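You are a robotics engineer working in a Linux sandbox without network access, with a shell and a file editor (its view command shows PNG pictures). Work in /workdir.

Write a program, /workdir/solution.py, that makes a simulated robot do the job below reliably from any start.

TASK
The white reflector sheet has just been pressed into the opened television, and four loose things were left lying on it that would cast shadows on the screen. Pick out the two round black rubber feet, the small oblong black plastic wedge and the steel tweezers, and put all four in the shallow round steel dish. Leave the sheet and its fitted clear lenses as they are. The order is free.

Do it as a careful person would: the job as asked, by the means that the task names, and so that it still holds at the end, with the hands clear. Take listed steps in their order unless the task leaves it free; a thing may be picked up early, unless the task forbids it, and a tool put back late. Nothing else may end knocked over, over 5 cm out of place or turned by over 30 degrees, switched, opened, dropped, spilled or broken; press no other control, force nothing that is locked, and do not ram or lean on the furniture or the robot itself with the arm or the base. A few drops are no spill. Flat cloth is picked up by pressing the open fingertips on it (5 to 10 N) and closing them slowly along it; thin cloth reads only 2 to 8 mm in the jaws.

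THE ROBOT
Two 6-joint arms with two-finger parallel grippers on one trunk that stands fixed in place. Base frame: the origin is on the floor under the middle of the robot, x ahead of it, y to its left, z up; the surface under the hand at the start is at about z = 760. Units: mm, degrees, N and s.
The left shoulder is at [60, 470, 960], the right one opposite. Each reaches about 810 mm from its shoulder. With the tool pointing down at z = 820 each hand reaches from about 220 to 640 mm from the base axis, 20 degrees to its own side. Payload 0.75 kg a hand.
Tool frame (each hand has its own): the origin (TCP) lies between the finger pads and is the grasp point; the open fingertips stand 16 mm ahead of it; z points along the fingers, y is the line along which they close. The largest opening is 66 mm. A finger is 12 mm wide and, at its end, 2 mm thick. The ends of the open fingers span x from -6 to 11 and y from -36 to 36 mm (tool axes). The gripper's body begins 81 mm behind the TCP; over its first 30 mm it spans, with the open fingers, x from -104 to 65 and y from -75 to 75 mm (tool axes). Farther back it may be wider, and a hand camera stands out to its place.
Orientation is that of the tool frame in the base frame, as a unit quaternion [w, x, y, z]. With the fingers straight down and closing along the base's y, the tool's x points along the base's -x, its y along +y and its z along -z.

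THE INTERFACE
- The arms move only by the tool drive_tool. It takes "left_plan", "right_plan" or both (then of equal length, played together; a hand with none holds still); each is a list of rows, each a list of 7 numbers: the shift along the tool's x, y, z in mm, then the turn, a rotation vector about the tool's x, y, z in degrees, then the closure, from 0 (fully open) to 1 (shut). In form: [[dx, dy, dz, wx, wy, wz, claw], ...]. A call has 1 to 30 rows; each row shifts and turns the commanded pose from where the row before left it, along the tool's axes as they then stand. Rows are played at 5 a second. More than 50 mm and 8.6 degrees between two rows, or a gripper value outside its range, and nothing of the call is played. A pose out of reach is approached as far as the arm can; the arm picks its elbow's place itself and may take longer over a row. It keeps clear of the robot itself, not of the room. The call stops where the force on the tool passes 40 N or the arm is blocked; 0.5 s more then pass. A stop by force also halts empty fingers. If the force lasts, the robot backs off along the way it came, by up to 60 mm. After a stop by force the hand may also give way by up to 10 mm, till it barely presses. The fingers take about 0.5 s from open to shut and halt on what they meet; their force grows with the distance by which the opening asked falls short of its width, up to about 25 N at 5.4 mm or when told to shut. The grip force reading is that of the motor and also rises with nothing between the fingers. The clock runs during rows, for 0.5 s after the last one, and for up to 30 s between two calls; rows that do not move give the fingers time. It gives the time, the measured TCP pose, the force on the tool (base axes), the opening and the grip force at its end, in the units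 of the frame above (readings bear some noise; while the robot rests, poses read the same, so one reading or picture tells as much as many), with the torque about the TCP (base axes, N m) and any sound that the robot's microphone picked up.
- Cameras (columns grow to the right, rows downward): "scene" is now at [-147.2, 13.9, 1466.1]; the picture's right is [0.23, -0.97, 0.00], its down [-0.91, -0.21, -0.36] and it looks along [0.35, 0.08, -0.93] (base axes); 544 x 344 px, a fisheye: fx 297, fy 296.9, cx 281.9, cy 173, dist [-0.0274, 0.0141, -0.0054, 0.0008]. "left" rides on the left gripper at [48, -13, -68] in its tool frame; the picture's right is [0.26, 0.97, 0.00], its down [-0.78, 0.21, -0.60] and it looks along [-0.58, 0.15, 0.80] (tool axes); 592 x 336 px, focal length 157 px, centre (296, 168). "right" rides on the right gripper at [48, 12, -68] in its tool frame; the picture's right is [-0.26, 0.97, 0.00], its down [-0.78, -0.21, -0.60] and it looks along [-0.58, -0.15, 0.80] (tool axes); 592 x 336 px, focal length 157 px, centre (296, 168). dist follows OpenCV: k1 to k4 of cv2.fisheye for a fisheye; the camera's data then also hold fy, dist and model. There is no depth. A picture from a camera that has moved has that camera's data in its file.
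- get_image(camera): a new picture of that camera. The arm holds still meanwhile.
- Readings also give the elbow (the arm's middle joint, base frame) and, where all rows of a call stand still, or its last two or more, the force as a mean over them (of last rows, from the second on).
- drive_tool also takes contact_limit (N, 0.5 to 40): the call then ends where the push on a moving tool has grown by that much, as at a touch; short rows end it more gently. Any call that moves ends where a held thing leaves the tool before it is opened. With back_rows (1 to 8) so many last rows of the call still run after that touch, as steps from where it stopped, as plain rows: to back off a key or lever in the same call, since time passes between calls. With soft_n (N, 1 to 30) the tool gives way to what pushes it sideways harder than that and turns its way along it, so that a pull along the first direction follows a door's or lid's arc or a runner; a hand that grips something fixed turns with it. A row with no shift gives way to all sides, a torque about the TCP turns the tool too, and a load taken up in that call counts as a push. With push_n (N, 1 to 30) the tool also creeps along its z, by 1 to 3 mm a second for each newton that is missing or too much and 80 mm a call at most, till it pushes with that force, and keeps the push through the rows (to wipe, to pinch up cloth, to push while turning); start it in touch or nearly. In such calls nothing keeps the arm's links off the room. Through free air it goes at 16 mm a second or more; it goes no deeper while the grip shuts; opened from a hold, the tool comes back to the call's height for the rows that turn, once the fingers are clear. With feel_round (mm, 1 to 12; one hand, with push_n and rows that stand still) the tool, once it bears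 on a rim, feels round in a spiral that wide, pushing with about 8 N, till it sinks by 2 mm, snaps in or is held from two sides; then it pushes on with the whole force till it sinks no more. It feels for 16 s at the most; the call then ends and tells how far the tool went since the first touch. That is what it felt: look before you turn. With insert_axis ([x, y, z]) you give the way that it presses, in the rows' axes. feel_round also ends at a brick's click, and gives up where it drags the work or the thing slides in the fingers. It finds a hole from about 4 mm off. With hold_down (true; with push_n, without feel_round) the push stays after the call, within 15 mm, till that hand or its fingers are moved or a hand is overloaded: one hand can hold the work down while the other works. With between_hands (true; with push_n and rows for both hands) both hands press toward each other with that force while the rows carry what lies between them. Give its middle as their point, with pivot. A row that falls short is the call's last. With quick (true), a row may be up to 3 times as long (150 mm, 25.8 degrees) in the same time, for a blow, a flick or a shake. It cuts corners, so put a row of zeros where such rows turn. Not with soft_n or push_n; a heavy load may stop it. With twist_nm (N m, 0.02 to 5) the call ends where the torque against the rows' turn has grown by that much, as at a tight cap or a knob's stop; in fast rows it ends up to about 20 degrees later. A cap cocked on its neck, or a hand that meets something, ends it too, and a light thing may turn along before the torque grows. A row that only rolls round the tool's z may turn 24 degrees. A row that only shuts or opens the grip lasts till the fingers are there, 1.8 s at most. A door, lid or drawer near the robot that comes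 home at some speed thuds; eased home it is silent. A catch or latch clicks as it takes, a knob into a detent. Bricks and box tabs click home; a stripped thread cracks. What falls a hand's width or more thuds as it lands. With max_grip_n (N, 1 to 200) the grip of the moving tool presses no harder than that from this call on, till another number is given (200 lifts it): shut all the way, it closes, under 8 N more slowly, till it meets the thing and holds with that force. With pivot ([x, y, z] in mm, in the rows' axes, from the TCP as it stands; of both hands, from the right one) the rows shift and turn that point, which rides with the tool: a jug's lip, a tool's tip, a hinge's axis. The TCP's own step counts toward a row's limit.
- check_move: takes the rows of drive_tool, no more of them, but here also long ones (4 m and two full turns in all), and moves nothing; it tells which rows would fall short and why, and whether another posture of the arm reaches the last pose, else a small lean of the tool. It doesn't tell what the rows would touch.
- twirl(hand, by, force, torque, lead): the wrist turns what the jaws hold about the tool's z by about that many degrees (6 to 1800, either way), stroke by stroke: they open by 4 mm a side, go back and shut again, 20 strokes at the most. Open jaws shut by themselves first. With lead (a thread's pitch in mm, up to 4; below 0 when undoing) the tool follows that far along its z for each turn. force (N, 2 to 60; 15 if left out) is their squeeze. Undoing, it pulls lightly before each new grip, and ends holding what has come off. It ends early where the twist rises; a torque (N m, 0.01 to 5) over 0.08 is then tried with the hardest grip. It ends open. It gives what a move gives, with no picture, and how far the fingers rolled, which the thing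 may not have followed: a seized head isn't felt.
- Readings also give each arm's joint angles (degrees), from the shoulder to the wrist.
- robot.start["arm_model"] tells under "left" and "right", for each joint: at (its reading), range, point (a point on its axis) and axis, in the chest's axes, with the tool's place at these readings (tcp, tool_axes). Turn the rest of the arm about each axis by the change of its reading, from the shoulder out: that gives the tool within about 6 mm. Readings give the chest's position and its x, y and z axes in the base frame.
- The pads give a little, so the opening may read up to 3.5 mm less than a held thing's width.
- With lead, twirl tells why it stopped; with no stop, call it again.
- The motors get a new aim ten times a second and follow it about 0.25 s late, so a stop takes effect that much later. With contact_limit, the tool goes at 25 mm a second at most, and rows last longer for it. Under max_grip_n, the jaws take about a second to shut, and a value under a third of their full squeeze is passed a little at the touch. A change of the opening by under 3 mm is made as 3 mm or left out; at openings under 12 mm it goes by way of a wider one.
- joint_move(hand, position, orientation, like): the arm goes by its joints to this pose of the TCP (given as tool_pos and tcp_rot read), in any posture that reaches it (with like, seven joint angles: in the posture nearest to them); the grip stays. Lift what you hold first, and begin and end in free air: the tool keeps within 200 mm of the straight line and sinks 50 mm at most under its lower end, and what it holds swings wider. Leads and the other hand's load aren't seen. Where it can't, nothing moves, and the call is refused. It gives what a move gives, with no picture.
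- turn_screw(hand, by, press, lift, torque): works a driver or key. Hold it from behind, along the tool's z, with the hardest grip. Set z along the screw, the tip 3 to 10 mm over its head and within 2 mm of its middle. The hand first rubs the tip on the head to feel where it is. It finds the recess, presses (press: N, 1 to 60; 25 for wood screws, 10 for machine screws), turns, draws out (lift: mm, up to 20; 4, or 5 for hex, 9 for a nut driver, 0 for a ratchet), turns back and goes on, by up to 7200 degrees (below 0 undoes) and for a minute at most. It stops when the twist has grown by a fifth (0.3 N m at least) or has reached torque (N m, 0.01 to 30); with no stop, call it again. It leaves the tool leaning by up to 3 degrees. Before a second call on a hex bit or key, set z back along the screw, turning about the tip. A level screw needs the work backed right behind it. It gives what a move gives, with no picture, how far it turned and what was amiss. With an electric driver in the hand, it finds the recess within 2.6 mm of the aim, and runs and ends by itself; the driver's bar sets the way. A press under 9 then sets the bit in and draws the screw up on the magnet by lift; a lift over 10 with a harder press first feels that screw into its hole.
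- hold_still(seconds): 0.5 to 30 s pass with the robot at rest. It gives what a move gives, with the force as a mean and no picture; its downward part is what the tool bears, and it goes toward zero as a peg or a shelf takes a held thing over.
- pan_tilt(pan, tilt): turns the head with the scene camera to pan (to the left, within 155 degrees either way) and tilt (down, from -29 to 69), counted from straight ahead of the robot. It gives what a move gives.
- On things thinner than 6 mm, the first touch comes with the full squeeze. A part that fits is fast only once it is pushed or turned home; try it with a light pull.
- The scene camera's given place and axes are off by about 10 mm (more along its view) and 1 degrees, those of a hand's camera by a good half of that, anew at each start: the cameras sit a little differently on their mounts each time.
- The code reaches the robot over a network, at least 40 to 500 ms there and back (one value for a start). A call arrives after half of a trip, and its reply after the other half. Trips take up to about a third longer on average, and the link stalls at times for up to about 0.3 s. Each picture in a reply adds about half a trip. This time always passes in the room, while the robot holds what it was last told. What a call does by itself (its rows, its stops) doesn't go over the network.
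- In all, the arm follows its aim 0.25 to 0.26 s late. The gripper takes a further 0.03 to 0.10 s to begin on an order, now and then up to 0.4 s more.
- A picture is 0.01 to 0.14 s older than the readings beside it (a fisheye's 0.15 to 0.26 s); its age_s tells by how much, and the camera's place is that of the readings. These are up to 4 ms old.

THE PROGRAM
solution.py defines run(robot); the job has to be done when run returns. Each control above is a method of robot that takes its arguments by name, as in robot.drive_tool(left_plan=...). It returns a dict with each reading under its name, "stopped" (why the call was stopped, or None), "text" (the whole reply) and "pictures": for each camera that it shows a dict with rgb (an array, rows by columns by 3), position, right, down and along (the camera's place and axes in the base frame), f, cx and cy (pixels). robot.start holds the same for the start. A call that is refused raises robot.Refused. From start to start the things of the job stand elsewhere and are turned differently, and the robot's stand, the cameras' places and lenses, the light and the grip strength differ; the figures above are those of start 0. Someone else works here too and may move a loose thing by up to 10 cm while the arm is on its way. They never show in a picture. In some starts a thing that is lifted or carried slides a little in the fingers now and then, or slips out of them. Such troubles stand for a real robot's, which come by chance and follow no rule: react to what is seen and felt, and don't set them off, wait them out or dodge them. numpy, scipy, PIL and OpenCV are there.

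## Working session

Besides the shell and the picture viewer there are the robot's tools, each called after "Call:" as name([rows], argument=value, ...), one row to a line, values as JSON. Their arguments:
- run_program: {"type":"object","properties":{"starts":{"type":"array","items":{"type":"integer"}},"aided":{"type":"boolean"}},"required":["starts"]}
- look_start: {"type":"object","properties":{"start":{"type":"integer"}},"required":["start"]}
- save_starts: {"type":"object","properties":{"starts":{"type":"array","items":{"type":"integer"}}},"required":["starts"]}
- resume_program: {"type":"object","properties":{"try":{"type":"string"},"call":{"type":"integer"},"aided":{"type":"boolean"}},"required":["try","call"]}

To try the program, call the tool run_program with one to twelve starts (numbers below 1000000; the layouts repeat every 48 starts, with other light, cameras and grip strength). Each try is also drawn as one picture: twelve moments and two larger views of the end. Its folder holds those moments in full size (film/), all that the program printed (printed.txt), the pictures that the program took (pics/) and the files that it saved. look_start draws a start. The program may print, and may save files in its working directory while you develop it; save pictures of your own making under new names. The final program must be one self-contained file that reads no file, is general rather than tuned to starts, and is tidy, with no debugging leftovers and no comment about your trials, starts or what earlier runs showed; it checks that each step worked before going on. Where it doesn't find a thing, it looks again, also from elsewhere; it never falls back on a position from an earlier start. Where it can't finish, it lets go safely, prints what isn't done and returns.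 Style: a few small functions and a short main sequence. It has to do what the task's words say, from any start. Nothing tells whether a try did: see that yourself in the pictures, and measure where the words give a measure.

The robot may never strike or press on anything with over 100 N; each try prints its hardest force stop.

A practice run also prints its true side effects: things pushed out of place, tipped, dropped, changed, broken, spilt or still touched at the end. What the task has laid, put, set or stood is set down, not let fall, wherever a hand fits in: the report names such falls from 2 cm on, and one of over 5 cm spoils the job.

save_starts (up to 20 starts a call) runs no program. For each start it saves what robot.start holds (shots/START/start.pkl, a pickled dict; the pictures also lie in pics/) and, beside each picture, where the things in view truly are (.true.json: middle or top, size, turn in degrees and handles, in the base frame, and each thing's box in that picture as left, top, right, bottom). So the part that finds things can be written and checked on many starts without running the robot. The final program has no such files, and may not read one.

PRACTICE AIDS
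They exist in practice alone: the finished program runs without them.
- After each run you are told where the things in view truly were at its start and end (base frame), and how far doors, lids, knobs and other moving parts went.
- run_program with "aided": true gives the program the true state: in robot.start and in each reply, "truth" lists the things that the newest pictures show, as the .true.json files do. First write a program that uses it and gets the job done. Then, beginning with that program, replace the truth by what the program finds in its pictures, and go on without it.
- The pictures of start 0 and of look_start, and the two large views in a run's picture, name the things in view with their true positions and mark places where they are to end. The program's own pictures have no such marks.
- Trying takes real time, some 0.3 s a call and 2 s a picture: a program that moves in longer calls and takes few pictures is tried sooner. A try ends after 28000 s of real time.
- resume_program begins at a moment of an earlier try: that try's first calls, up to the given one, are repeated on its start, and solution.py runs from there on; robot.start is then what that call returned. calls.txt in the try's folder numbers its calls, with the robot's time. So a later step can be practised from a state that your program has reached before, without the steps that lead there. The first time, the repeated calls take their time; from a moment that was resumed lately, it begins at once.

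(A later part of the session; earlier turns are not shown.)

```bash
cd /workdir; ls; ls dev; wc -l dev/p1.py dev/p2.py solution.py; cat dev/p1.py
```

```text
dev
pics
runs
shots
solution.py
start0
V.pkl
V2.pkl
ba.py
ba2.py
build.sh
build_slip.sh
cams.py
common.py
exp_drop.py
exp_slip.py
exp_stray.py
explore_base.py
full.py
j.py
kin.py
layouts.py
lg.py
m.png
m1.png
montage.py
mp.py
mq.py
p1.py
p1_b.py
p1_old.py
p2.py
p2_b.py
p2_mid.py
p2_old.py
pinch_base.py
right_0.png
right_1.png
scene_0.png
scene_1.png
shim.py
stats.pkl
t.py
t_cal.py
t_dish.py
t_ground.py
t_jump.py
t_miss.py
t_relay.py
t_rise.py
t_scene.py
t_sight.py
t_stats.py
t_sum.py
t_surveys.py
t_thr.py
v_fp.py
v_grey.py
v_sight.py
v_stray.py
v_survey.py
v_tips.py
z.png
  284 dev/p1.py
  514 dev/p2.py
  822 solution.py
 1620 total
"""Clear the four loose things off the television's reflector sheet into the steel dish.

The head camera finds the things and the dish; each hand then homes in with its own camera
and feels for the surface. What lies too far from the right hand, which alone reaches the
dish, is first moved over on the sheet by the left hand. Units: mm, degrees, N.
"""
from collections import namedtuple
from contextlib import suppress
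from itertools import combinations, cycle, product

import cv2
import numpy as np
from scipy import ndimage
from scipy.optimize import least_squares
from scipy.spatial.transform import Rotation

TABLE_Z = 761                       # nominal heights; each hand measures its own
SHEET_HEIGHT = 11                   # of its flat middle over the table
SHEET_Z = TABLE_Z + SHEET_HEIGHT
SLOPE_WIDTH, SLOPE_HEIGHT = 55, 37  # of the sheet's raised sides
DISH_FLOOR, DISH_RIM = (38.5, 3), (51, 24)  # radius and height over the table
HALF_HEIGHT = 3.5                   # of the things
GRIP = np.array([1, 0, 12.5])       # where a thing's middle sits in the fingers (tool axes)
FINGERTIPS = np.array([[6, -33.5, 16], [6, 33.5, 16]])  # their corners toward the camera, when open
FULL_OPENING = 66
SHOULDERS = {"left": (60, 470, 960), "right": (60, -470, 960)}
PARKS = {"left": (300, 380, 990), "right": (330, -330, 990)}
WRIST, REACH = 212, 570             # grip to wrist, and wrist to shoulder at the most
EASY_LEAN, MOST_LEAN = 22, 45
TRAIL = 7                           # a sinking hand stays so far over its command
CARRY = 75                          # height over the sheet that clears the television's rim
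BLACK_PLACES = [(0, -21), (19, 6), (-9, 16)]    # in the dish: ahead and to the left of its middle
TWEEZERS_PLACE, TWEEZERS_SLOPE = (30, -4), 16   # points on the floor, the other end over the rim
ROUNDS = 20

# A stray thing lies on the table. Height is that of its ground over the flat sheet; wall is the
# heading across a wall or slope of the television that is within a finger's reach of it.
Thing = namedtuple("Thing", "kind xy heading tint stray height wall", defaults=(False, 0, None))
Dish = namedtuple("Dish", "xy floor view")
Grasp = namedtuple("Grasp", "xy heading lean")
SIZES = {"wedge": (34, 10), "foot": (20, 20), "tweezers": (125, 10)}


# ---------------------------------------------------------------- geometry

def unit(heading):
    return np.stack([np.cos(np.radians(heading)), np.sin(np.radians(heading))], -1)


def heading_of(vector):
    return np.degrees(np.arctan2(vector[1], vector[0]))


def wrapped(degrees, period=360):
    return (degrees + period / 2) % period - period / 2


def distance(a, b):
    return np.linalg.norm(np.subtract(a, b), axis=-1)


def turned(degrees):
    return Rotation.from_rotvec(degrees, degrees=True).as_matrix()


def tool_axes(heading, lean):
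    """Fingers down, closing across `heading`, their tips leaning toward it by `lean`."""
    return turned([0, 0, heading]) @ turned([0, -lean, 0]) @ np.diag([-1.0, 1, -1])


class View:
    """A picture together with the place and axes of its camera."""

    def __init__(self, picture, position=None, axes=None):
        self.picture = picture
        self.position = picture["position"] if position is None else position
        self.axes = np.c_[picture["right"], picture["down"], picture["along"]] if axes is None else axes
        self.focus = np.array([picture["f"], picture.get("fy", picture["f"])])
        self.middle = np.array([picture["cx"], picture["cy"]])

    def pixels(self, points):
        local = (points - self.position) @ self.axes
        flat = local[..., :2] / np.maximum(local[..., 2:], 1e-3)
        if self.picture.get("model") == "fisheye":
            radius = np.linalg.norm(flat, axis=-1, keepdims=True) + 1e-9
            angle = np.arctan(radius)
            flat *= angle / radius * np.polyval([*self.picture["dist"][::-1], 1], angle ** 2)
        return flat * self.focus + self.middle

    def on_plane(self, pixels, z):
        """Where the rays of a hand camera's pixels meet the level z."""
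        rays = np.c_[(pixels - self.middle) / self.focus, np.ones(len(pixels))] @ self.axes.T
        return self.position[:2] + rays[:, :2] * (z - self.position[2]) / rays[:, 2:]

    def from_above(self, centre, half, z, step=1):
        """The picture laid onto the level z (rows along x), and the xy of each of its pixels."""
        x, y = (np.arange(c - h, c + h + 0.5, step) for c, h in zip(centre, np.broadcast_to(half, 2)))
        grid = np.stack(np.meshgrid(x, y, [z], indexing="ij"), -1)[:, :, 0]
        source = (self.pixels(grid) - 0.5).astype(np.float32)
        image = cv2.remap(self.picture["rgb"], source, None, cv2.INTER_LINEAR)
        return image.astype(np.float32), grid[..., :2]


# ---------------------------------------------------------------- seeing

def disc(diameter):
    return cv2.getStructuringElement(cv2.MORPH_ELLIPSE, (diameter, diameter))


def contrast_to_sheet(image):
    """0 on the white sheet, more on what is darker or (as steel is) bluer; 1 off it and on the fingers."""
    logs = np.log(cv2.GaussianBlur(image, (0, 0), 0.8) + 4)
    warm = logs[..., :2].mean(-1)
    shade = warm - 1.5 * np.clip(logs[..., 2] - warm, -0.2, 0.2)
    dark = warm < np.percentile(warm, 90) - 0.85
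    hidden = ndimage.binary_propagation(cv2.erode(np.uint8(dark), disc(31)), mask=dark, border_value=1)
    contrast = 1 - np.exp(-cv2.morphologyEx(shade, cv2.MORPH_BLACKHAT, disc(37)))
    return np.where(ndimage.binary_dilation(hidden, iterations=2), 1, contrast)


def tints(image):
    """Red and blue against green, whatever the brightness."""
    logs = np.log(cv2.GaussianBlur(image, (0, 0), 1.5) + 6)
    return logs[..., ::2] - logs[..., 1:2]


def contrast_to_table(image, tint):
    """Near 0 on the coloured blanket and wood, near 1 on patches of the given grey."""
    return cv2.morphologyEx(0.9 * np.exp(-(distance(tints(image), tint) / 0.12) ** 2), cv2.MORPH_OPEN, disc(5))


def classify(points, peak):
    """The kind, middle and heading of the thing that a blob is, by its size and contrast; or None."""
    centre = points.mean(0)
    variances, directions = np.linalg.eigh(np.cov(points.T))
    (across, along), axis = np.sqrt(np.abs(variances)), directions[:, 1]
    if 24 < along < 42 and 1.5 < across < 6.5:
        reach = (points - centre) @ axis
        return "tweezers", centre + axis * (reach.max() + reach.min()) / 2, heading_of(axis)
    solidity = len(points) / (4 * np.pi * across * along + 1)   # the lenses are fainter and ragged
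    if (solidity > 0.95 and peak > 0.48 or solidity > 0.75 and peak > 0.75) and across > 2.5 and 4.5 < along < 13:
        return "foot" if along < 7.7 else "wedge", centre, heading_of(axis) if along > 1.5 * across else None


def pieces(mask):
    """The connected parts of a mask, each as the rows and columns of its pixels."""
    labels, _ = ndimage.label(mask)
    return list(ndimage.value_indices(labels, ignore_value=0).values())


def largest(mask):
    return max(pieces(mask), key=lambda part: len(part[0]))


def blobs(contrast, image, grid):
    """The things that stand out in a contrast map; each is cut out at half its own contrast."""
    cores, tint = np.zeros(contrast.shape, bool), tints(image)
    for part in pieces((contrast > 0.15) & (contrast < 1)):
        cores[part] = contrast[part] > np.clip(0.4 * np.percentile(contrast[part], 80), 0.15, 0.4)
    shapes = [(classify(grid[part], np.percentile(contrast[part], 90)), part)
              for part in pieces(cores) if len(part[0]) > 150]
    return [Thing(*shape, np.median(tint[part], axis=0)) for shape, part in shapes if shape]


def things_near(view, xy, level, tint=None):
    """The things round a place: dark ones on the sheet or, given a tint, ones of that on the table."""
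    image, grid = view.from_above(xy, 150, level + HALF_HEIGHT)
    return blobs(contrast_to_sheet(image) if tint is None else contrast_to_table(image, tint), image, grid)


def edges_of(image):
    """Edges as complex numbers: of size 1 where sharp, at twice the angle of their slope."""
    logs = np.log(cv2.GaussianBlur(image, (0, 0), 1) + 15)
    slope = np.gradient(logs, axis=0) + 1j * np.gradient(logs, axis=1)
    edges = (slope ** 2).sum(-1)
    return edges / (np.abs(edges) + 0.03 ** 2)


def outline_votes(edges, half, outline):
    """For each pixel, how much of an outline round it lies on edges (0 to 1).

    outline(points) gives the points' distance from it and the direction across it, as complex numbers do.
    """
    steps = np.arange(-half, half + 1)
    off, across = outline(steps[:, None] + 1j * steps)
    weight = np.exp(-off ** 2 / 2)
    kernel = weight / weight.sum() * np.exp(2j * np.angle(across))
    return cv2.filter2D(edges.real, -1, kernel.real) + cv2.filter2D(edges.imag, -1, kernel.imag)


def find_dish(view, near, within, table_levels, step=1):
    """The dish, by the circles of its floor and rim; or None."""
    best, dish = 0.38, None
    for z in table_levels:
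        votes = 0
        for radius, height in (DISH_FLOOR, DISH_RIM):
            image, grid = view.from_above(near, within + 55, z + height, step)
            votes += outline_votes(edges_of(image), int(radius / step) + 3, lambda p: (abs(p) - radius / step, p)) / 2
        votes *= distance(grid, near) < within
        if votes.max() > best:
            best, dish = votes.max(), Dish(grid.reshape(-1, 2)[votes.argmax()], z + DISH_FLOOR[1], view)
    return dish


def black_area(dish):
    image, grid = dish.view.from_above(dish.xy, 40, dish.floor + HALF_HEIGHT)
    floor = image.mean(-1)[distance(grid, dish.xy) < DISH_FLOOR[0] - 1]
    return np.sum(floor < 0.5 * np.percentile(floor, 75))


def black_things_in(dish):
    """How many they are, by the dark area on the dish's floor."""
    return min(int(black_area(dish) / 310 + 0.4), 3)


def tweezers_score(dish):
    image, grid = dish.view.from_above(dish.xy, 90, dish.floor + 15)
    edges, inside = edges_of(image), distance(grid, dish.xy) < 30

    def sides(points, turn):
        return np.where(abs((points / turn).real) < 40, abs((points / turn).imag) - 5, 9), 1j * turn

    return max(outline_votes(edges, 42, lambda p: sides(p, np.exp(1j * angle)))[inside].max()
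               for angle in np.radians(range(0, 180, 3)))


def tweezers_in(dish):
    """Whether two long parallel edges run through the dish."""
    return bool(tweezers_score(dish) > 0.68)


def fingertip_corner(pictures, expected, inward):
    """The top corner of an open finger: of the shape round the expected pixel that is dark in all pictures."""
    (left, top), zoom = np.int32(expected) - [28, 36], 4
    grey = np.max([p["rgb"][top:top + 72, left:left + 56].mean(-1) for p in pictures], axis=0)
    grey = cv2.resize(grey, None, fx=zoom, fy=zoom, interpolation=cv2.INTER_CUBIC)
    finger = np.transpose(largest(grey <= np.percentile(grey, [3, 85]).mean())[::-1])
    return (finger[np.argmax(finger @ [0.4 * inward, -1])] + 0.5) / zoom + [left, top]


def printed_dots(picture):
    """The pixels of the small dark dots that stand alone on the sheet."""
    grey = picture["rgb"].mean(-1).astype(np.float32)
    paper = cv2.morphologyEx(cv2.GaussianBlur(grey, (0, 0), 0.7), cv2.MORPH_CLOSE, np.ones((13, 13)))
    dark = np.where(paper > 0.55 * np.percentile(grey, 90), 1 - grey / np.maximum(paper, 1), 1)
    labels, _ = ndimage.label(ndimage.binary_dilation(dark > 0.17, iterations=2))
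    weight = np.clip(dark - 0.05, 0, 1)
    small = [k for k, box in enumerate(ndimage.find_objects(labels), 1)
             if max(labels[box].shape) < 15 and dark[box].max() > 0.25]
    return np.reshape(ndimage.center_of_mass(weight, labels, small), (-1, 2))[:, ::-1] + 0.5


def fit_tilt(views, pivots):
    """How the hand truly stands turned from its readings, and the sheet's height.

    Both are chosen so that the dots seen from several places fall onto the same spots.
    Returns them with the number of dot pairs that agree.
    """
    dots = [printed_dots(view.picture) for view in views]

    def spots(x):
        result = []
        for view, pivot, pixels, play in zip(views, pivots, dots, x[4:].reshape(-1, 6)):
            turn = turned(x[:3] + 0.3 * play[:3])
            moved = View(view.picture, pivot + turn @ (view.position - pivot) + 0.7 * play[3:], turn @ view.axes)
            result.append(moved.on_plane(pixels, SHEET_Z + x[3]))
        return result

    def pairs(x, within):
        xy = spots(x)
        return [(a, i, b, j) for a, b in combinations(range(len(views)), 2)
                for i, j in np.argwhere(distance(xy[a][:, None], xy[b]) < within)]

    def misfit(x, matched):
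        xy = spots(x)
        gaps = [(xy[a][i] - xy[b][j]) * 400 / (120 + distance(xy[a][i], pivots[a][:2])) for a, i, b, j in matched]
        return np.r_[np.ravel(gaps), x[:3] / [6, 6, 3], x[3] / 8, x[4:]]

    guesses = [np.r_[a, b, 0, z, np.zeros(6 * len(views))]
               for a, b, z in product(range(-10, 11, 2), range(-10, 11, 2), (-8, 0, 8))]
    x = max(guesses, key=lambda guess: len(pairs(guess, 3.5)))
    for within in (5, 3, 1.5):
        x = least_squares(misfit, x, loss="soft_l1", args=(pairs(x, within),)).x
    return x[:3], SHEET_Z + x[3], len(pairs(x, 1))
```

```bash
cd /workdir; cat dev/p2.py
```

```text
class Survey:
    """What the head camera shows: the things on the sheet, the free room there, and where the dish is."""

    def __init__(self, picture, shift):
        view = View(picture, picture["position"] + [*shift, 0])
        image, self.grid = view.from_above((450, 90), 350, SHEET_Z + HALF_HEIGHT)
        at_rim, _ = view.from_above((450, 90), 350, SHEET_Z + SLOPE_HEIGHT)
        contrast, sheet = contrast_to_sheet(image), np.zeros(image.shape[:2], bool)
        sheet[largest(contrast_to_sheet(at_rim) < 1)] = True
        self.to_edge = ndimage.distance_transform_edt(sheet) - ndimage.distance_transform_edt(~sheet)
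        self.to_mark = ndimage.distance_transform_edt(contrast < 0.09)
        self.things = self.on_sheet(blobs(contrast, image, self.grid))
        self.spots = self.grid[::110, ::110][self.to_edge[::110, ::110] > 60]
        dish, beside = find_dish(view, (450, -280), 230, [TABLE_Z], step=2), self.grid[sheet].min(0) + [190, -130]
        self.dish_places = [dish.xy, beside] if dish else [beside]

    def at(self, chart, xy):
        return ndimage.map_coordinates(chart, np.moveaxis([xy - self.grid[0, 0]], -1, 0), order=0, mode="nearest")[0]

    def on_sheet(self, things):
        return [thing for thing in things if self.at(self.to_edge, thing.xy) > 5]

    def grounded(self, thing):
        """The thing with its height and its wall."""
        to_edge = self.at(self.to_edge, thing.xy)
        across = self.at(self.to_edge, thing.xy + 20 * np.eye(2)) - self.at(self.to_edge, thing.xy - 20 * np.eye(2))
        height = -SHEET_HEIGHT if thing.stray else SLOPE_HEIGHT * max(1 - to_edge / SLOPE_WIDTH, 0)
        return thing._replace(height=height, wall=heading_of(across) if -60 < to_edge < SLOPE_WIDTH + 13 else None)

    def room(self, spots, heading, kind):
        """How far a thing laid at each spot, and the fingers, stay off the sheet's slopes and what is on it."""
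        line = spots + np.linspace(-0.5, 0.5, 11)[:, None, None] * np.subtract(*SIZES[kind]) * unit(heading)
        along = np.minimum(self.at(self.to_edge, line) - SLOPE_WIDTH - 25, self.at(self.to_mark, line) - 20).min(0)
        return np.minimum(along, self.at(self.to_mark, spots) - 30)


# ---------------------------------------------------------------- one arm

class Setback(Exception):
    """A step did not work; the robot looks anew and tries again."""


class Hand:
    """An arm whose soft joints and skewed readings are made good by feedback and by its camera."""

    def __init__(self, robot, name):
        self.robot, self.name, self.shoulder = robot, name, np.array(SHOULDERS[name])
        self.read(robot.start)
        self.aim, self.aim_axes, self.opening = self.tcp, self.read_axes, FULL_OPENING
        self.tilt, self.mount_error, self.sheet_z = np.zeros(3), np.zeros(3), SHEET_Z
        self.calibrated, self.detours = False, cycle([(0, 0), (-30, 40), (-60, 10), (-10, -30)])
        self.held, self.taken, self.parted = None, None, []     # a thing and its grasp; things where they left the hand

    def read(self, reply):
        w, x, y, z = reply[f"{self.name}_tcp_rot"]
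        self.read_axes = Rotation.from_quat([x, y, z, w]).as_matrix()
        self.tcp = np.array(reply[f"{self.name}_tool_pos"], float)
        self.gap, self.load = reply[f"{self.name}_finger_gap"], reply[f"{self.name}_force"][2]

    def bearing(self, point):
        return heading_of(np.subtract(point[:2], self.shoulder[:2]))

    def skew(self, point):
        """The turn from read to true axes; it swings round with the arm."""
        return turned(turned([0, 0, self.bearing(point)]) @ self.tilt)

    def locate(self, tool_point):
        return self.tcp + self.skew(self.tcp) @ self.read_axes @ tool_point

    def tips_z(self):
        return min(self.locate([x, 0, 16])[2] for x in (-6, 6))

    def lean_for(self, xy, heading):
        """The least lean at which the hand reaches xy on the sheet; both may be arrays."""
        needed = np.full(np.shape(xy)[:-1], 90.0)
        for lean in range(MOST_LEAN, -1, -1):
            out = distance(xy - WRIST * np.sin(np.radians(lean)) * unit(heading), self.shoulder[:2])
            up = SHEET_Z + WRIST * np.cos(np.radians(lean)) - self.shoulder[2]
            needed = np.where(np.hypot(out, up) <= REACH, lean, needed)
        return needed

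    def most_lean(self, xy):
        """The lean up to which the wrist stays bent near the table; straightened, it would flip."""
        return min(0.077 * distance(xy, self.shoulder[:2]) - 8, MOST_LEAN)

    def over(self, xy):
        """The easiest pose over a place."""
        return Grasp(xy, self.bearing(xy), float(self.lean_for(xy, self.bearing(xy))))

    def drive(self, tcp, axes, pace=40, rests=1, **options):
        """Take the commanded pose straight to this one."""
        turn = Rotation.from_matrix(self.aim_axes.T @ axes).as_rotvec(degrees=True)
        count = int(max(distance(tcp, self.aim) / pace, np.linalg.norm(turn) / 8)) + 1
        claw = 1 - self.opening / FULL_OPENING
        rows = [[*(tcp - self.aim) @ self.aim_axes @ turned(turn * k / count) / count, *turn / count, claw]
                for k in range(count)] + [[0] * 6 + [claw]] * rests
        reply = self.robot.drive_tool(**{f"{self.name}_plan": np.array(rows).tolist()}, **options)
        self.read(reply)
        stopped = reply["stopped"] or "out of reach" in reply["text"] and "out of reach"
        self.aim, self.aim_axes = (self.tcp, self.read_axes) if stopped else (tcp, axes)
        return stopped

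    def swing_to(self, tcp, axes):
        """Go by the joints into the arm's usual posture: the way out for a wrist that has flipped."""
        x, y, z, w = Rotation.from_matrix(axes).as_quat().tolist()
        reply = self.robot.joint_move(hand=self.name, position=tcp.tolist(), orientation=[w, x, y, z],
                                      like=self.robot.start[f"{self.name}_joint angles"])
        self.read(reply)
        self.aim, self.aim_axes = (self.tcp, self.read_axes) if reply["stopped"] else (tcp, axes)
        return reply["stopped"]

    def go(self, grasp, z, pace=40):
        """Move the grip through free air to the level z over a grasp."""
        axes = tool_axes(grasp.heading, grasp.lean)
        tcp = np.array([*grasp.xy, z]) - axes @ GRIP
        stopped = self.drive(tcp, self.skew(tcp).T @ axes, pace)
        if stopped == "out of reach":
            stopped = self.swing_to(tcp, self.skew(tcp).T @ axes)
        if stopped:
            raise Setback(f"the {self.name} arm stopped: {stopped}")

    def lower(self, grasp, level):
        """Step down till the fingertips are at a level or bear on something, steering over the grasp."""
        wanted = self.skew(self.tcp).T @ tool_axes(grasp.heading, grasp.lean)
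        while self.tips_z() > level + 1:
            aside = np.clip(0.8 * (grasp.xy - self.locate(GRIP)[:2]), -12, 12)
            xy = np.clip(self.aim[:2] + aside, self.tcp[:2] - 30, self.tcp[:2] + 30)
            z = self.aim[2] - np.clip(0.6 * (self.tips_z() - level), 3, 25)
            turn = Rotation.from_matrix(wanted @ self.read_axes.T).as_rotvec(degrees=True)
            stopped = self.drive(np.array([*xy, z]), turned(np.clip(turn / 2, -4, 4)) @ self.aim_axes, rests=0)
            if stopped:
                raise Setback(f"the {self.name} arm stopped: {stopped}")
            if self.tcp[2] - self.aim[2] > TRAIL + (6 if self.tips_z() < level + 12 else 14):
                return

    def touch(self, lowest):
        """Creep straight down to a light touch and take the load off again. False if none came."""
        before = (np.inf, 0)
        for _ in range(15):
            self.drive(self.aim, self.aim_axes, rests=5, push_n=2, insert_axis=(-self.aim_axes[2]).tolist())
            self.aim = np.array([*self.aim[:2], self.tcp[2] - TRAIL - 3])
            if self.tips_z() < lowest:
                break
            if before[0] - self.tcp[2] < 1 and self.load - before[1] < 1.5:
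                self.drive(self.aim + [0, 0, 3], self.aim_axes, rests=0)
                return True
            before = (self.tcp[2], self.load)
        return False

    def rise(self, z):
        """Lift the fingertips to the level z. The shoulder leads, or the wrist would drag them inward."""
        if self.tips_z() < z - 5 and self.load > 0:
            swing = turned([*3.5 * unit(self.bearing(self.tcp) - 90), 0])
            self.drive(self.shoulder + swing @ (self.aim - self.shoulder), swing @ self.aim_axes, rests=0)
        for _ in range(4):
            if self.tips_z() < z - 5:
                self.drive(self.aim + [0, 0, z - self.tips_z()], self.aim_axes, pace=20)

    def fingers(self, opening):
        self.opening = opening
        self.drive(self.aim, self.aim_axes, rests=3)

    def park(self):
        self.rise(self.sheet_z + CARRY - 10)
        self.opening = FULL_OPENING
        if distance(self.locate(GRIP), PARKS[self.name]) > 40:
            self.go(self.over(PARKS[self.name][:2]), PARKS[self.name][2])

    def look(self):
        return self.corrected(self.robot.get_image(camera=self.name)["pictures"][self.name], self.tcp, self.read_axes)

    def views_round(self, grasp):
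        """Pictures from over a grasp and then, as long as more are asked for, from places round it."""
        for xy in (grasp.xy, *grasp.xy + 60 * unit(grasp.heading + np.array([180, 90, 0, -90]))):
            lean = self.lean_for(xy, grasp.heading)
            if lean <= MOST_LEAN:
                pose = Grasp(xy, grasp.heading, np.clip(grasp.lean, lean, MOST_LEAN))
                self.go(pose, self.sheet_z + CARRY + 15, pace=30)
                yield self.look()

    def corrected(self, picture, tcp, read_axes):
        given, skew = View(picture), self.skew(tcp)
        return View(picture, tcp + skew @ (given.position + read_axes @ self.mount_error - tcp), skew @ given.axes)

    def calibrate(self, xy):
        """Look at the sheet round xy from several places; learn the camera's seat and the hand's skew."""
        xy = xy + next(self.detours)
        heading, shots = self.bearing(xy), []
        ahead, left = unit(heading), unit(heading + 90)
        for offset, height in ((-10 * ahead, 145), (-35 * ahead + 40 * left, 100), (-35 * ahead - 40 * left, 100),
                               (-75 * ahead, 100), (-20 * ahead, 70)):
            lean = min(self.lean_for(xy + offset + 15 * ahead, heading), MOST_LEAN)
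            self.go(Grasp(xy + offset, heading, lean), SHEET_Z + height)
            shots.append((self.look().picture, self.tcp, self.read_axes))
        given, tips = View(shots[-1][0]), self.tcp + FINGERTIPS @ self.read_axes.T
        corners = [fingertip_corner([shot[0] for shot in shots], pixel, np.sign(given.middle[0] - pixel[0]))
                   for pixel in given.pixels(tips)]
        seat = least_squares(lambda error: (given.pixels(tips - self.read_axes @ error) - corners).ravel(), np.zeros(3))
        if np.abs(seat.fun).max() > 3 or np.linalg.norm(seat.x) > 25:
            raise Setback(f"the {self.name} camera does not show the fingertips")
        self.mount_error, self.tilt = seat.x, np.zeros(3)
        tilt, sheet_z, agreeing = fit_tilt([self.corrected(*shot) for shot in shots], [shot[1] for shot in shots])
        if agreeing < 10:
            raise Setback(f"the {self.name} camera shows too little of the sheet")
        self.tilt, self.sheet_z, self.calibrated = turned([0, 0, -heading]) @ tilt, sheet_z, True
        return things_near(self.corrected(*shots[0]), xy, sheet_z)


# ---------------------------------------------------------------- planning

def held_behind(thing):
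    """How far behind its middle a thing is held: the tweezers so that the fingers come down in the dish."""
    return 15 if thing.kind == "tweezers" and thing.wall is None else 0


def grasp_for(hand, thing, others=(), least_lean=0):
    """The grasp that needs least lean and keeps the fingers off the other things."""
    bearing, options = hand.bearing(thing.xy), []
    turns = [0, -20, 20, -40, 40, -60, 60] if thing.heading is None else [wrapped(thing.heading - bearing, 180)]
    if thing.wall is not None:      # close along the wall, as far as the thing's length allows
        play = 45 * thing.stray if thing.kind == "tweezers" else 180
        turns = [np.clip(wrapped(thing.wall - bearing, 180), turns[0] - play, turns[0] + play)]
        least_lean = 25 * thing.stray
    for turn in turns:
        xy = thing.xy - held_behind(thing) * unit(bearing + turn)
        lean = float(hand.lean_for(xy, bearing + turn))
        fingers = xy + np.outer([-20, 20], unit(bearing + turn + 90))
        room = min([distance(fingers, other.xy).min() for other in others] + [25])
        grasp = Grasp(xy, bearing + turn, max(lean, min(least_lean, hand.most_lean(xy))))
        options.append((lean + 0.1 * abs(turn) - 4 * room, grasp))
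    return min(options, key=lambda option: option[0])[1]


def relay_spot(left, right, thing, survey):
    """Where and how the left hand should lay a thing on the free, flat sheet for the right one, or None."""
    spots, options = survey.grid[::6, ::6].reshape(-1, 2), []
    direct, fetch = grasp_for(right, thing).lean, grasp_for(left, thing).lean
    if direct <= EASY_LEAN or thing.stray:
        return None
    for heading in range(-30, 61, 10):
        room = survey.room(spots, heading, thing.kind)
        xy, cramped = spots[room > -8] - held_behind(thing) * unit(heading), np.maximum(-room[room > -8], 0)
        bearing = heading_of((xy - right.shoulder[:2]).T)
        exact, farther = (right.lean_for(xy + slack * unit(bearing), bearing if thing.heading is None else heading)
                          for slack in (0, 15))
        put, pick = left.lean_for(xy, heading), np.minimum(farther, exact + 30)
        lean = np.maximum(put, pick)
        cost = lean + 0.3 * (put + pick) + 3 * cramped + 0.02 * (distance(xy, thing.xy) + abs(heading + 20))
        options += [(cost[k], Grasp(xy[k], heading, put[k])) for k in np.flatnonzero(lean.clip(fetch) < direct - 5)]
    return min(options, key=lambda option: option[0], default=(0, None))[1]


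def shift_between(listed, seen):
    """The shift that lays the most things of one list onto their like in the other."""
    def misfit(shift):
        return 0.05 * np.linalg.norm(shift) + sum(
            min([distance(a.xy + shift, b.xy) for b in seen if a.kind == b.kind] + [15]) for a in listed)

    shifts = [b.xy - a.xy for a in listed for b in seen if a.kind == b.kind and distance(a.xy, b.xy) < 70]
    return min(shifts, key=misfit, default=np.zeros(2))


def place_in(dish, hand, count):
    """How to set the held thing down in a dish that holds so many black things, and at what level."""
    tweezers = hand.held.kind == "tweezers"
    (ahead, left), slope = (TWEEZERS_PLACE, TWEEZERS_SLOPE) if tweezers else (BLACK_PLACES[min(count, 2)], 0)
    heading = min(hand.bearing(dish.xy), 25)
    xy = dish.xy + (ahead - held_behind(hand.held)) * unit(heading) + left * unit(heading + 90)
    lean = max(min(hand.taken.lean + slope, hand.most_lean(xy)), hand.lean_for(xy, heading))
    return Grasp(xy, heading, lean), dish.floor + 45 * np.sin(np.radians(slope))


# ---------------------------------------------------------------- finding

def sight(hand, thing, within, views):
    """The thing, from the first view that shows its like near its place, and the others round it."""
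    for view in views:
        seen = things_near(view, thing.xy, hand.sheet_z + thing.height, thing.tint if thing.stray else None)
        like = [other for other in seen
                if distance(other.xy, thing.xy) < within and (other.kind == "tweezers") == (thing.kind == "tweezers")]
        if like:
            found = min(like, key=lambda other: distance(other.xy, thing.xy) + 20 * (other.kind != thing.kind))
            return Thing(*found[:4], *thing[4:]), [other for other in seen if other is not found]
    raise Setback(f"the {thing.kind} is not where it was")


def sight_dish(hand, view, near, within):
    return find_dish(view, near, within, hand.sheet_z - SHEET_HEIGHT + np.arange(-9, 10, 3))


def hover_over_dish(hand, places):
    """Look for the dish round these places, stay over it and return it."""
    for near in places:
        for view in hand.views_round(hand.over(near)):
            dish = sight_dish(hand, view, near, 140)
            if dish and distance(dish.xy, hand.locate(GRIP)[:2]) > 40:
                dish = sight_dish(hand, next(hand.views_round(hand.over(dish.xy)), view), dish.xy, 30)
            if dish:
                return dish
    raise Setback("the dish is not to be seen")


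def search_table(hand):
    """A thing that lies on the table near where it left the hand, in a list."""
    for thing in hand.parted:
        with suppress(Setback):
            return [sight(hand, thing, 90, hand.views_round(hand.over(thing.xy)))[0]]
    return []


def search_sheet(hand, survey):
    """Go over the part of the sheet that the hand reaches till its camera shows things there."""
    things = []
    for grasp in map(hand.over, survey.spots):
        if not things and grasp.lean <= EASY_LEAN:
            things = survey.on_sheet(things_near(next(hand.views_round(grasp)), grasp.xy, hand.sheet_z))
    hand.park()
    return things


# ---------------------------------------------------------------- handling

def check_hold(hand):
    widest = SIZES[hand.held.kind][1] if hand.held.wall is None else SIZES["wedge"][0]
    if not 2 < hand.gap < widest + 3:
        raise Setback(f"the {hand.name} hand does not hold the {hand.held.kind}")


def follow(hand, thing, grasp):
    """The thing and its grasp, corrected by a picture from close by."""
    seen, _ = sight(hand, thing, 18, [hand.look()])
    heading = grasp.heading
    if thing.wall is None and None not in (thing.heading, seen.heading):
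        heading += wrapped(seen.heading - heading, 180)
    return thing._replace(xy=seen.xy), Grasp(seen.xy - held_behind(thing) * unit(heading), heading, grasp.lean)


def straddle(hand, thing, grasp):
    """Bring the fingertips down on either side of the thing, to a light touch."""
    for _ in range(4):
        level = hand.sheet_z + thing.height
        hand.lower(grasp, level + 18)
        thing, grasp = follow(hand, thing, grasp)
        hand.lower(grasp, level + 11)
        if not hand.touch(level - 15):
            raise Setback(f"nothing was felt beside the {thing.kind}")
        if thing.wall is None and abs(hand.tips_z() - level) < 6:
            hand.sheet_z += hand.tips_z() - level
        thing, grasp = follow(hand, thing, grasp)
        ahead, aside = unit(grasp.heading + np.array([0, 90])) @ (grasp.xy - hand.locate(GRIP)[:2])
        if abs(ahead) < 0.2 * np.clip(SIZES[thing.kind][0], 25, 50) and abs(aside) < 6:
            return grasp
        hand.rise(level + 35)
    raise Setback(f"the fingers did not come round the {thing.kind}")


def pick(hand, thing, least_lean=0):
    """Home in on a thing, take it and lift it."""
    thing, others = sight(hand, thing, 45, hand.views_round(grasp_for(hand, thing, least_lean=least_lean)))
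    grasp = grasp_for(hand, thing, others, least_lean)
    if grasp.lean > MOST_LEAN:
        raise Setback(f"the {thing.kind} lies out of the {hand.name} hand's reach")
    hand.go(grasp, hand.sheet_z + 60 + max(thing.height, 0))
    thing, grasp = follow(hand, thing, grasp)
    hand.opening = SIZES[thing.kind][1] + 22 if thing.wall is None else 48
    hand.held, hand.taken = thing, straddle(hand, thing, grasp)
    for opening in () if thing.wall is None else (34, 20):  # the fingers sink as they close down a slope
        hand.fingers(opening)
        hand.touch(hand.tips_z() - 15)
    hand.fingers(0)
    check_hold(hand)
    hand.rise(hand.sheet_z + CARRY)
    check_hold(hand)


def set_down(hand, grasp, level):
    """Lower the held thing till it rests at about that level."""
    hand.lower(grasp, level + 12)
    felt = hand.touch(level - 15)
    check_hold(hand)
    if not felt or hand.tips_z() > level + 18:
        raise Setback(f"the {hand.held.kind} did not come to rest where it should")


def let_go(hand):
    hand.parted.append(hand.held._replace(xy=hand.locate(GRIP)[:2], stray=True, height=-SHEET_HEIGHT))
    hand.fingers(hand.gap + 10)
    hand.held = None
    hand.rise(hand.sheet_z + CARRY)


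def lay_down(hand, grasp, level):
    hand.go(grasp, hand.sheet_z + CARRY, pace=30)
    check_hold(hand)
    if hand.held.kind == "tweezers":    # their points would pierce the sheet if pressed on it
        hand.lower(grasp._replace(lean=grasp.lean + 2), level + 9)
    else:
        set_down(hand, grasp, level)
    let_go(hand)


def clear(hand):
    """Empty the hand safely and park it: what it still holds goes back to where it was taken."""
    if hand.held:
        level = hand.sheet_z + hand.held.height
        if hand.gap > 2 and distance(hand.locate(GRIP), [*hand.taken.xy, level]) > 25:
            hand.rise(hand.sheet_z + CARRY)
            lay_down(hand, hand.taken, level)
        else:
            let_go(hand)
    hand.park()


def put_in_dish(hand, dish, count):
    """Carry the held thing to the dish, look again from just over its rim, and set the thing down."""
    for _ in range(3):
        grasp, _ = place_in(dish, hand, count)
        hand.go(grasp, hand.sheet_z + CARRY, pace=30)
        check_hold(hand)
        hand.lower(grasp, dish.floor + 42)
        seen = sight_dish(hand, hand.look(), dish.xy, 20)
        if seen:
            set_down(hand, *place_in(seen, hand, count))
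            return let_go(hand)
        hand.rise(hand.sheet_z + CARRY)
        dish = hover_over_dish(hand, [dish.xy])
    raise Setback(f"the {hand.held.kind} did not come down in the dish")


# ---------------------------------------------------------------- the job

class Job:
    """Each round looks at the sheet and into the dish anew, and moves one thing on."""

    def __init__(self, robot):
        self.robot, self.left, self.right = robot, Hand(robot, "left"), Hand(robot, "right")
        self.shift, self.tried = np.zeros(2), []
        self.dish, self.black_in, self.tweezers_in = None, 0, False
        robot.pan_tilt(pan=-5, tilt=55)

    def clear_hands(self):
        clear(self.left)
        clear(self.right)

    def survey(self):
        self.clear_hands()
        survey = Survey(self.robot.get_image(camera="scene")["pictures"]["scene"], self.shift)
        if not self.right.calibrated:
            places = [thing.xy for thing in survey.things] or survey.spots
            seen = self.right.calibrate(min(places, key=lambda xy: distance(xy, self.right.shoulder[:2])))
            self.shift = shift_between(survey.things, seen)
            return self.survey()
        return survey

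    def check_dish(self, survey):
        self.dish = hover_over_dish(self.right, ([self.dish.xy] if self.dish else []) + survey.dish_places)
        self.tweezers_in = tweezers_in(self.dish)
        self.black_in = max(black_things_in(self.dish), self.black_in if self.tweezers_in else 0)

    def next_thing(self, survey):
        """The nearest thing still to be moved, the tweezers last; or None. Missing ones are searched for."""
        things = survey.things
        if len(things) + self.black_in + self.tweezers_in >= 4:
            self.right.parted.clear()
        else:
            things = things + search_table(self.right)
            things = things or search_sheet(self.right, survey) or search_sheet(self.left, survey)

        def order(thing):
            attempts = sum(distance(thing.xy, xy) < 15 for xy in self.tried)
            return attempts // 3, thing.kind == "tweezers", distance(thing.xy, self.right.shoulder[:2])

        return min(map(survey.grounded, things), key=order, default=None)

    def move(self, thing, survey):
        self.tried.append(thing.xy)
        spot = relay_spot(self.left, self.right, thing, survey)
        if spot:
            self.right.park()
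            if not self.left.calibrated:
                self.left.calibrate(thing.xy)
            pick(self.left, thing, spot.lean)
            lay_down(self.left, spot._replace(lean=max(spot.lean, self.left.taken.lean)), self.left.sheet_z)
        else:
            pick(self.right, thing)
            put_in_dish(self.right, self.dish, self.black_in)

    def finish(self):
        try:
            self.clear_hands()
        except (Setback, self.robot.Refused) as trouble:
            print("The hands are not clear:", trouble)
        if self.black_in >= 3 and self.tweezers_in:
            print("All four things lie in the dish.")
        else:
            print(f"Not done: the dish shows {self.black_in} of the 3 black things, and",
                  "the tweezers." if self.tweezers_in else "no tweezers.")


def run(robot):
    job = Job(robot)
    for _ in range(ROUNDS):
        try:
            survey = job.survey()
            job.check_dish(survey)
            thing = job.next_thing(survey)
            if not thing:
                break
            job.move(thing, survey)
        except (Setback, robot.Refused) as trouble:
            print("Trying again:", trouble)
    job.finish()
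```

```bash
cd /workdir; cat dev/build.sh dev/build_slip.sh dev/exp_slip.py dev/shim.py; sh dev/build_slip.sh '{431:[45,45,8,45], 366:[8,-15,65,-15], 390:[-15,25,-30,8]}'; python -c "import solution"; tail -50 solution.py
```

```text
cd /workdir; cat dev/p1.py dev/p2.py > dev/full.py
if [ "$1" = final ]; then cp dev/full.py solution.py; else cat dev/full.py dev/shim.py > solution.py; fi
python3 -c "import ast;ast.parse(open('/workdir/solution.py').read())"
cd /workdir; sh dev/build.sh; sed "s/__CASES__/$1/" dev/exp_slip.py >> solution.py; sed -i 's/^ROUNDS = 20/ROUNDS = 14/' solution.py

# ---- experiment: let things fall on the way
CASES = __CASES__
_put = put_in_dish
STATE = {}
def put_in_dish(hand, dish, count):
    near = dish.xy
    truth = hand.robot.start['truth']
    tv = [t for t in truth if t['name'] == 'opened television'][0]['centre']
    dx = [t for t in truth if 'dish' in t['name']][0]['centre'][0]
    offs = CASES[min(CASES, key=lambda k: abs(k - dx))]
    k = 3 if hand.held.kind == 'tweezers' else count
    if k in STATE or offs[k] is None: return _put(hand, dish, count)
    STATE[k] = 1
    a = hand.locate(GRIP)[:2]; y = tv[1] - 364 + offs[k]
    f = (y - a[1]) / (near[1] - a[1]); xy = a + f * (near - a)
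    heading = hand.taken.heading + f * (hand.bearing(near) - hand.taken.heading)
    g = Grasp(xy, heading, hand.taken.lean * (1 - f))
    hand.go(g, hand.sheet_z + 90)
    hand.go(g._replace(xy=2 * xy - hand.locate(GRIP)[:2]), hand.sheet_z + 90)
    hand.fingers(35); hand.fingers(0)
    print('dropped', hand.held.kind, offs[k], hand.locate(GRIP).round())
    raise Setback('slip')


# ---- development logging
import pickle, sys
_run = run
LOG = []
class Spy:
    def __init__(s, robot):
        s.r = robot; s.start = robot.start; s.Refused = robot.Refused
    def __getattr__(s, name):
        def call(**kw):
            r = getattr(s.r, name)(**kw)
            f, stack, hand = sys._getframe(1), [], None
            while f and f.f_code.co_name != 'run':
                stack.append(f.f_code.co_name)
                if hand is None and isinstance(f.f_locals.get('self'), Hand): hand = f.f_locals['self']
                f = f.f_back
            state = hand and {k: tuple(v) if isinstance(v, tuple) else v for k, v in vars(hand).items() if k not in ('robot', 'detours', 'parted')}
            LOG.append((name, stack[::-1], kw, r, state))
            return r
        return call
def run(robot):
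    try: _run(Spy(robot))
    finally: pickle.dump((robot.start, LOG), open('log.pkl', 'wb'))
        except (Setback, robot.Refused) as trouble:
            print("Trying again:", trouble)
    job.finish()


# ---- development logging
import pickle, sys
_run = run
LOG = []
class Spy:
    def __init__(s, robot):
        s.r = robot; s.start = robot.start; s.Refused = robot.Refused
    def __getattr__(s, name):
        def call(**kw):
            r = getattr(s.r, name)(**kw)
            f, stack, hand = sys._getframe(1), [], None
            while f and f.f_code.co_name != 'run':
                stack.append(f.f_code.co_name)
                if hand is None and isinstance(f.f_locals.get('self'), Hand): hand = f.f_locals['self']
                f = f.f_back
            state = hand and {k: tuple(v) if isinstance(v, tuple) else v for k, v in vars(hand).items() if k not in ('robot', 'detours', 'parted')}
            LOG.append((name, stack[::-1], kw, r, state))
            return r
        return call
def run(robot):
    try: _run(Spy(robot))
    finally: pickle.dump((robot.start, LOG), open('log.pkl', 'wb'))

# ---- experiment: let things fall on the way
CASES = {431:[45,45,8,45], 366:[8,-15,65,-15], 390:[-15,25,-30,8]}
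_put = put_in_dish
STATE = {}
def put_in_dish(hand, dish, count):
    near = dish.xy
    truth = hand.robot.start['truth']
    tv = [t for t in truth if t['name'] == 'opened television'][0]['centre']
    dx = [t for t in truth if 'dish' in t['name']][0]['centre'][0]
    offs = CASES[min(CASES, key=lambda k: abs(k - dx))]
    k = 3 if hand.held.kind == 'tweezers' else count
    if k in STATE or offs[k] is None: return _put(hand, dish, count)
    STATE[k] = 1
    a = hand.locate(GRIP)[:2]; y = tv[1] - 364 + offs[k]
    f = (y - a[1]) / (near[1] - a[1]); xy = a + f * (near - a)
    heading = hand.taken.heading + f * (hand.bearing(near) - hand.taken.heading)
    g = Grasp(xy, heading, hand.taken.lean * (1 - f))
    hand.go(g, hand.sheet_z + 90)
    hand.go(g._replace(xy=2 * xy - hand.locate(GRIP)[:2]), hand.sheet_z + 90)
    hand.fingers(35); hand.fingers(0)
    print('dropped', hand.held.kind, offs[k], hand.locate(GRIP).round())
    raise Setback('slip')
```

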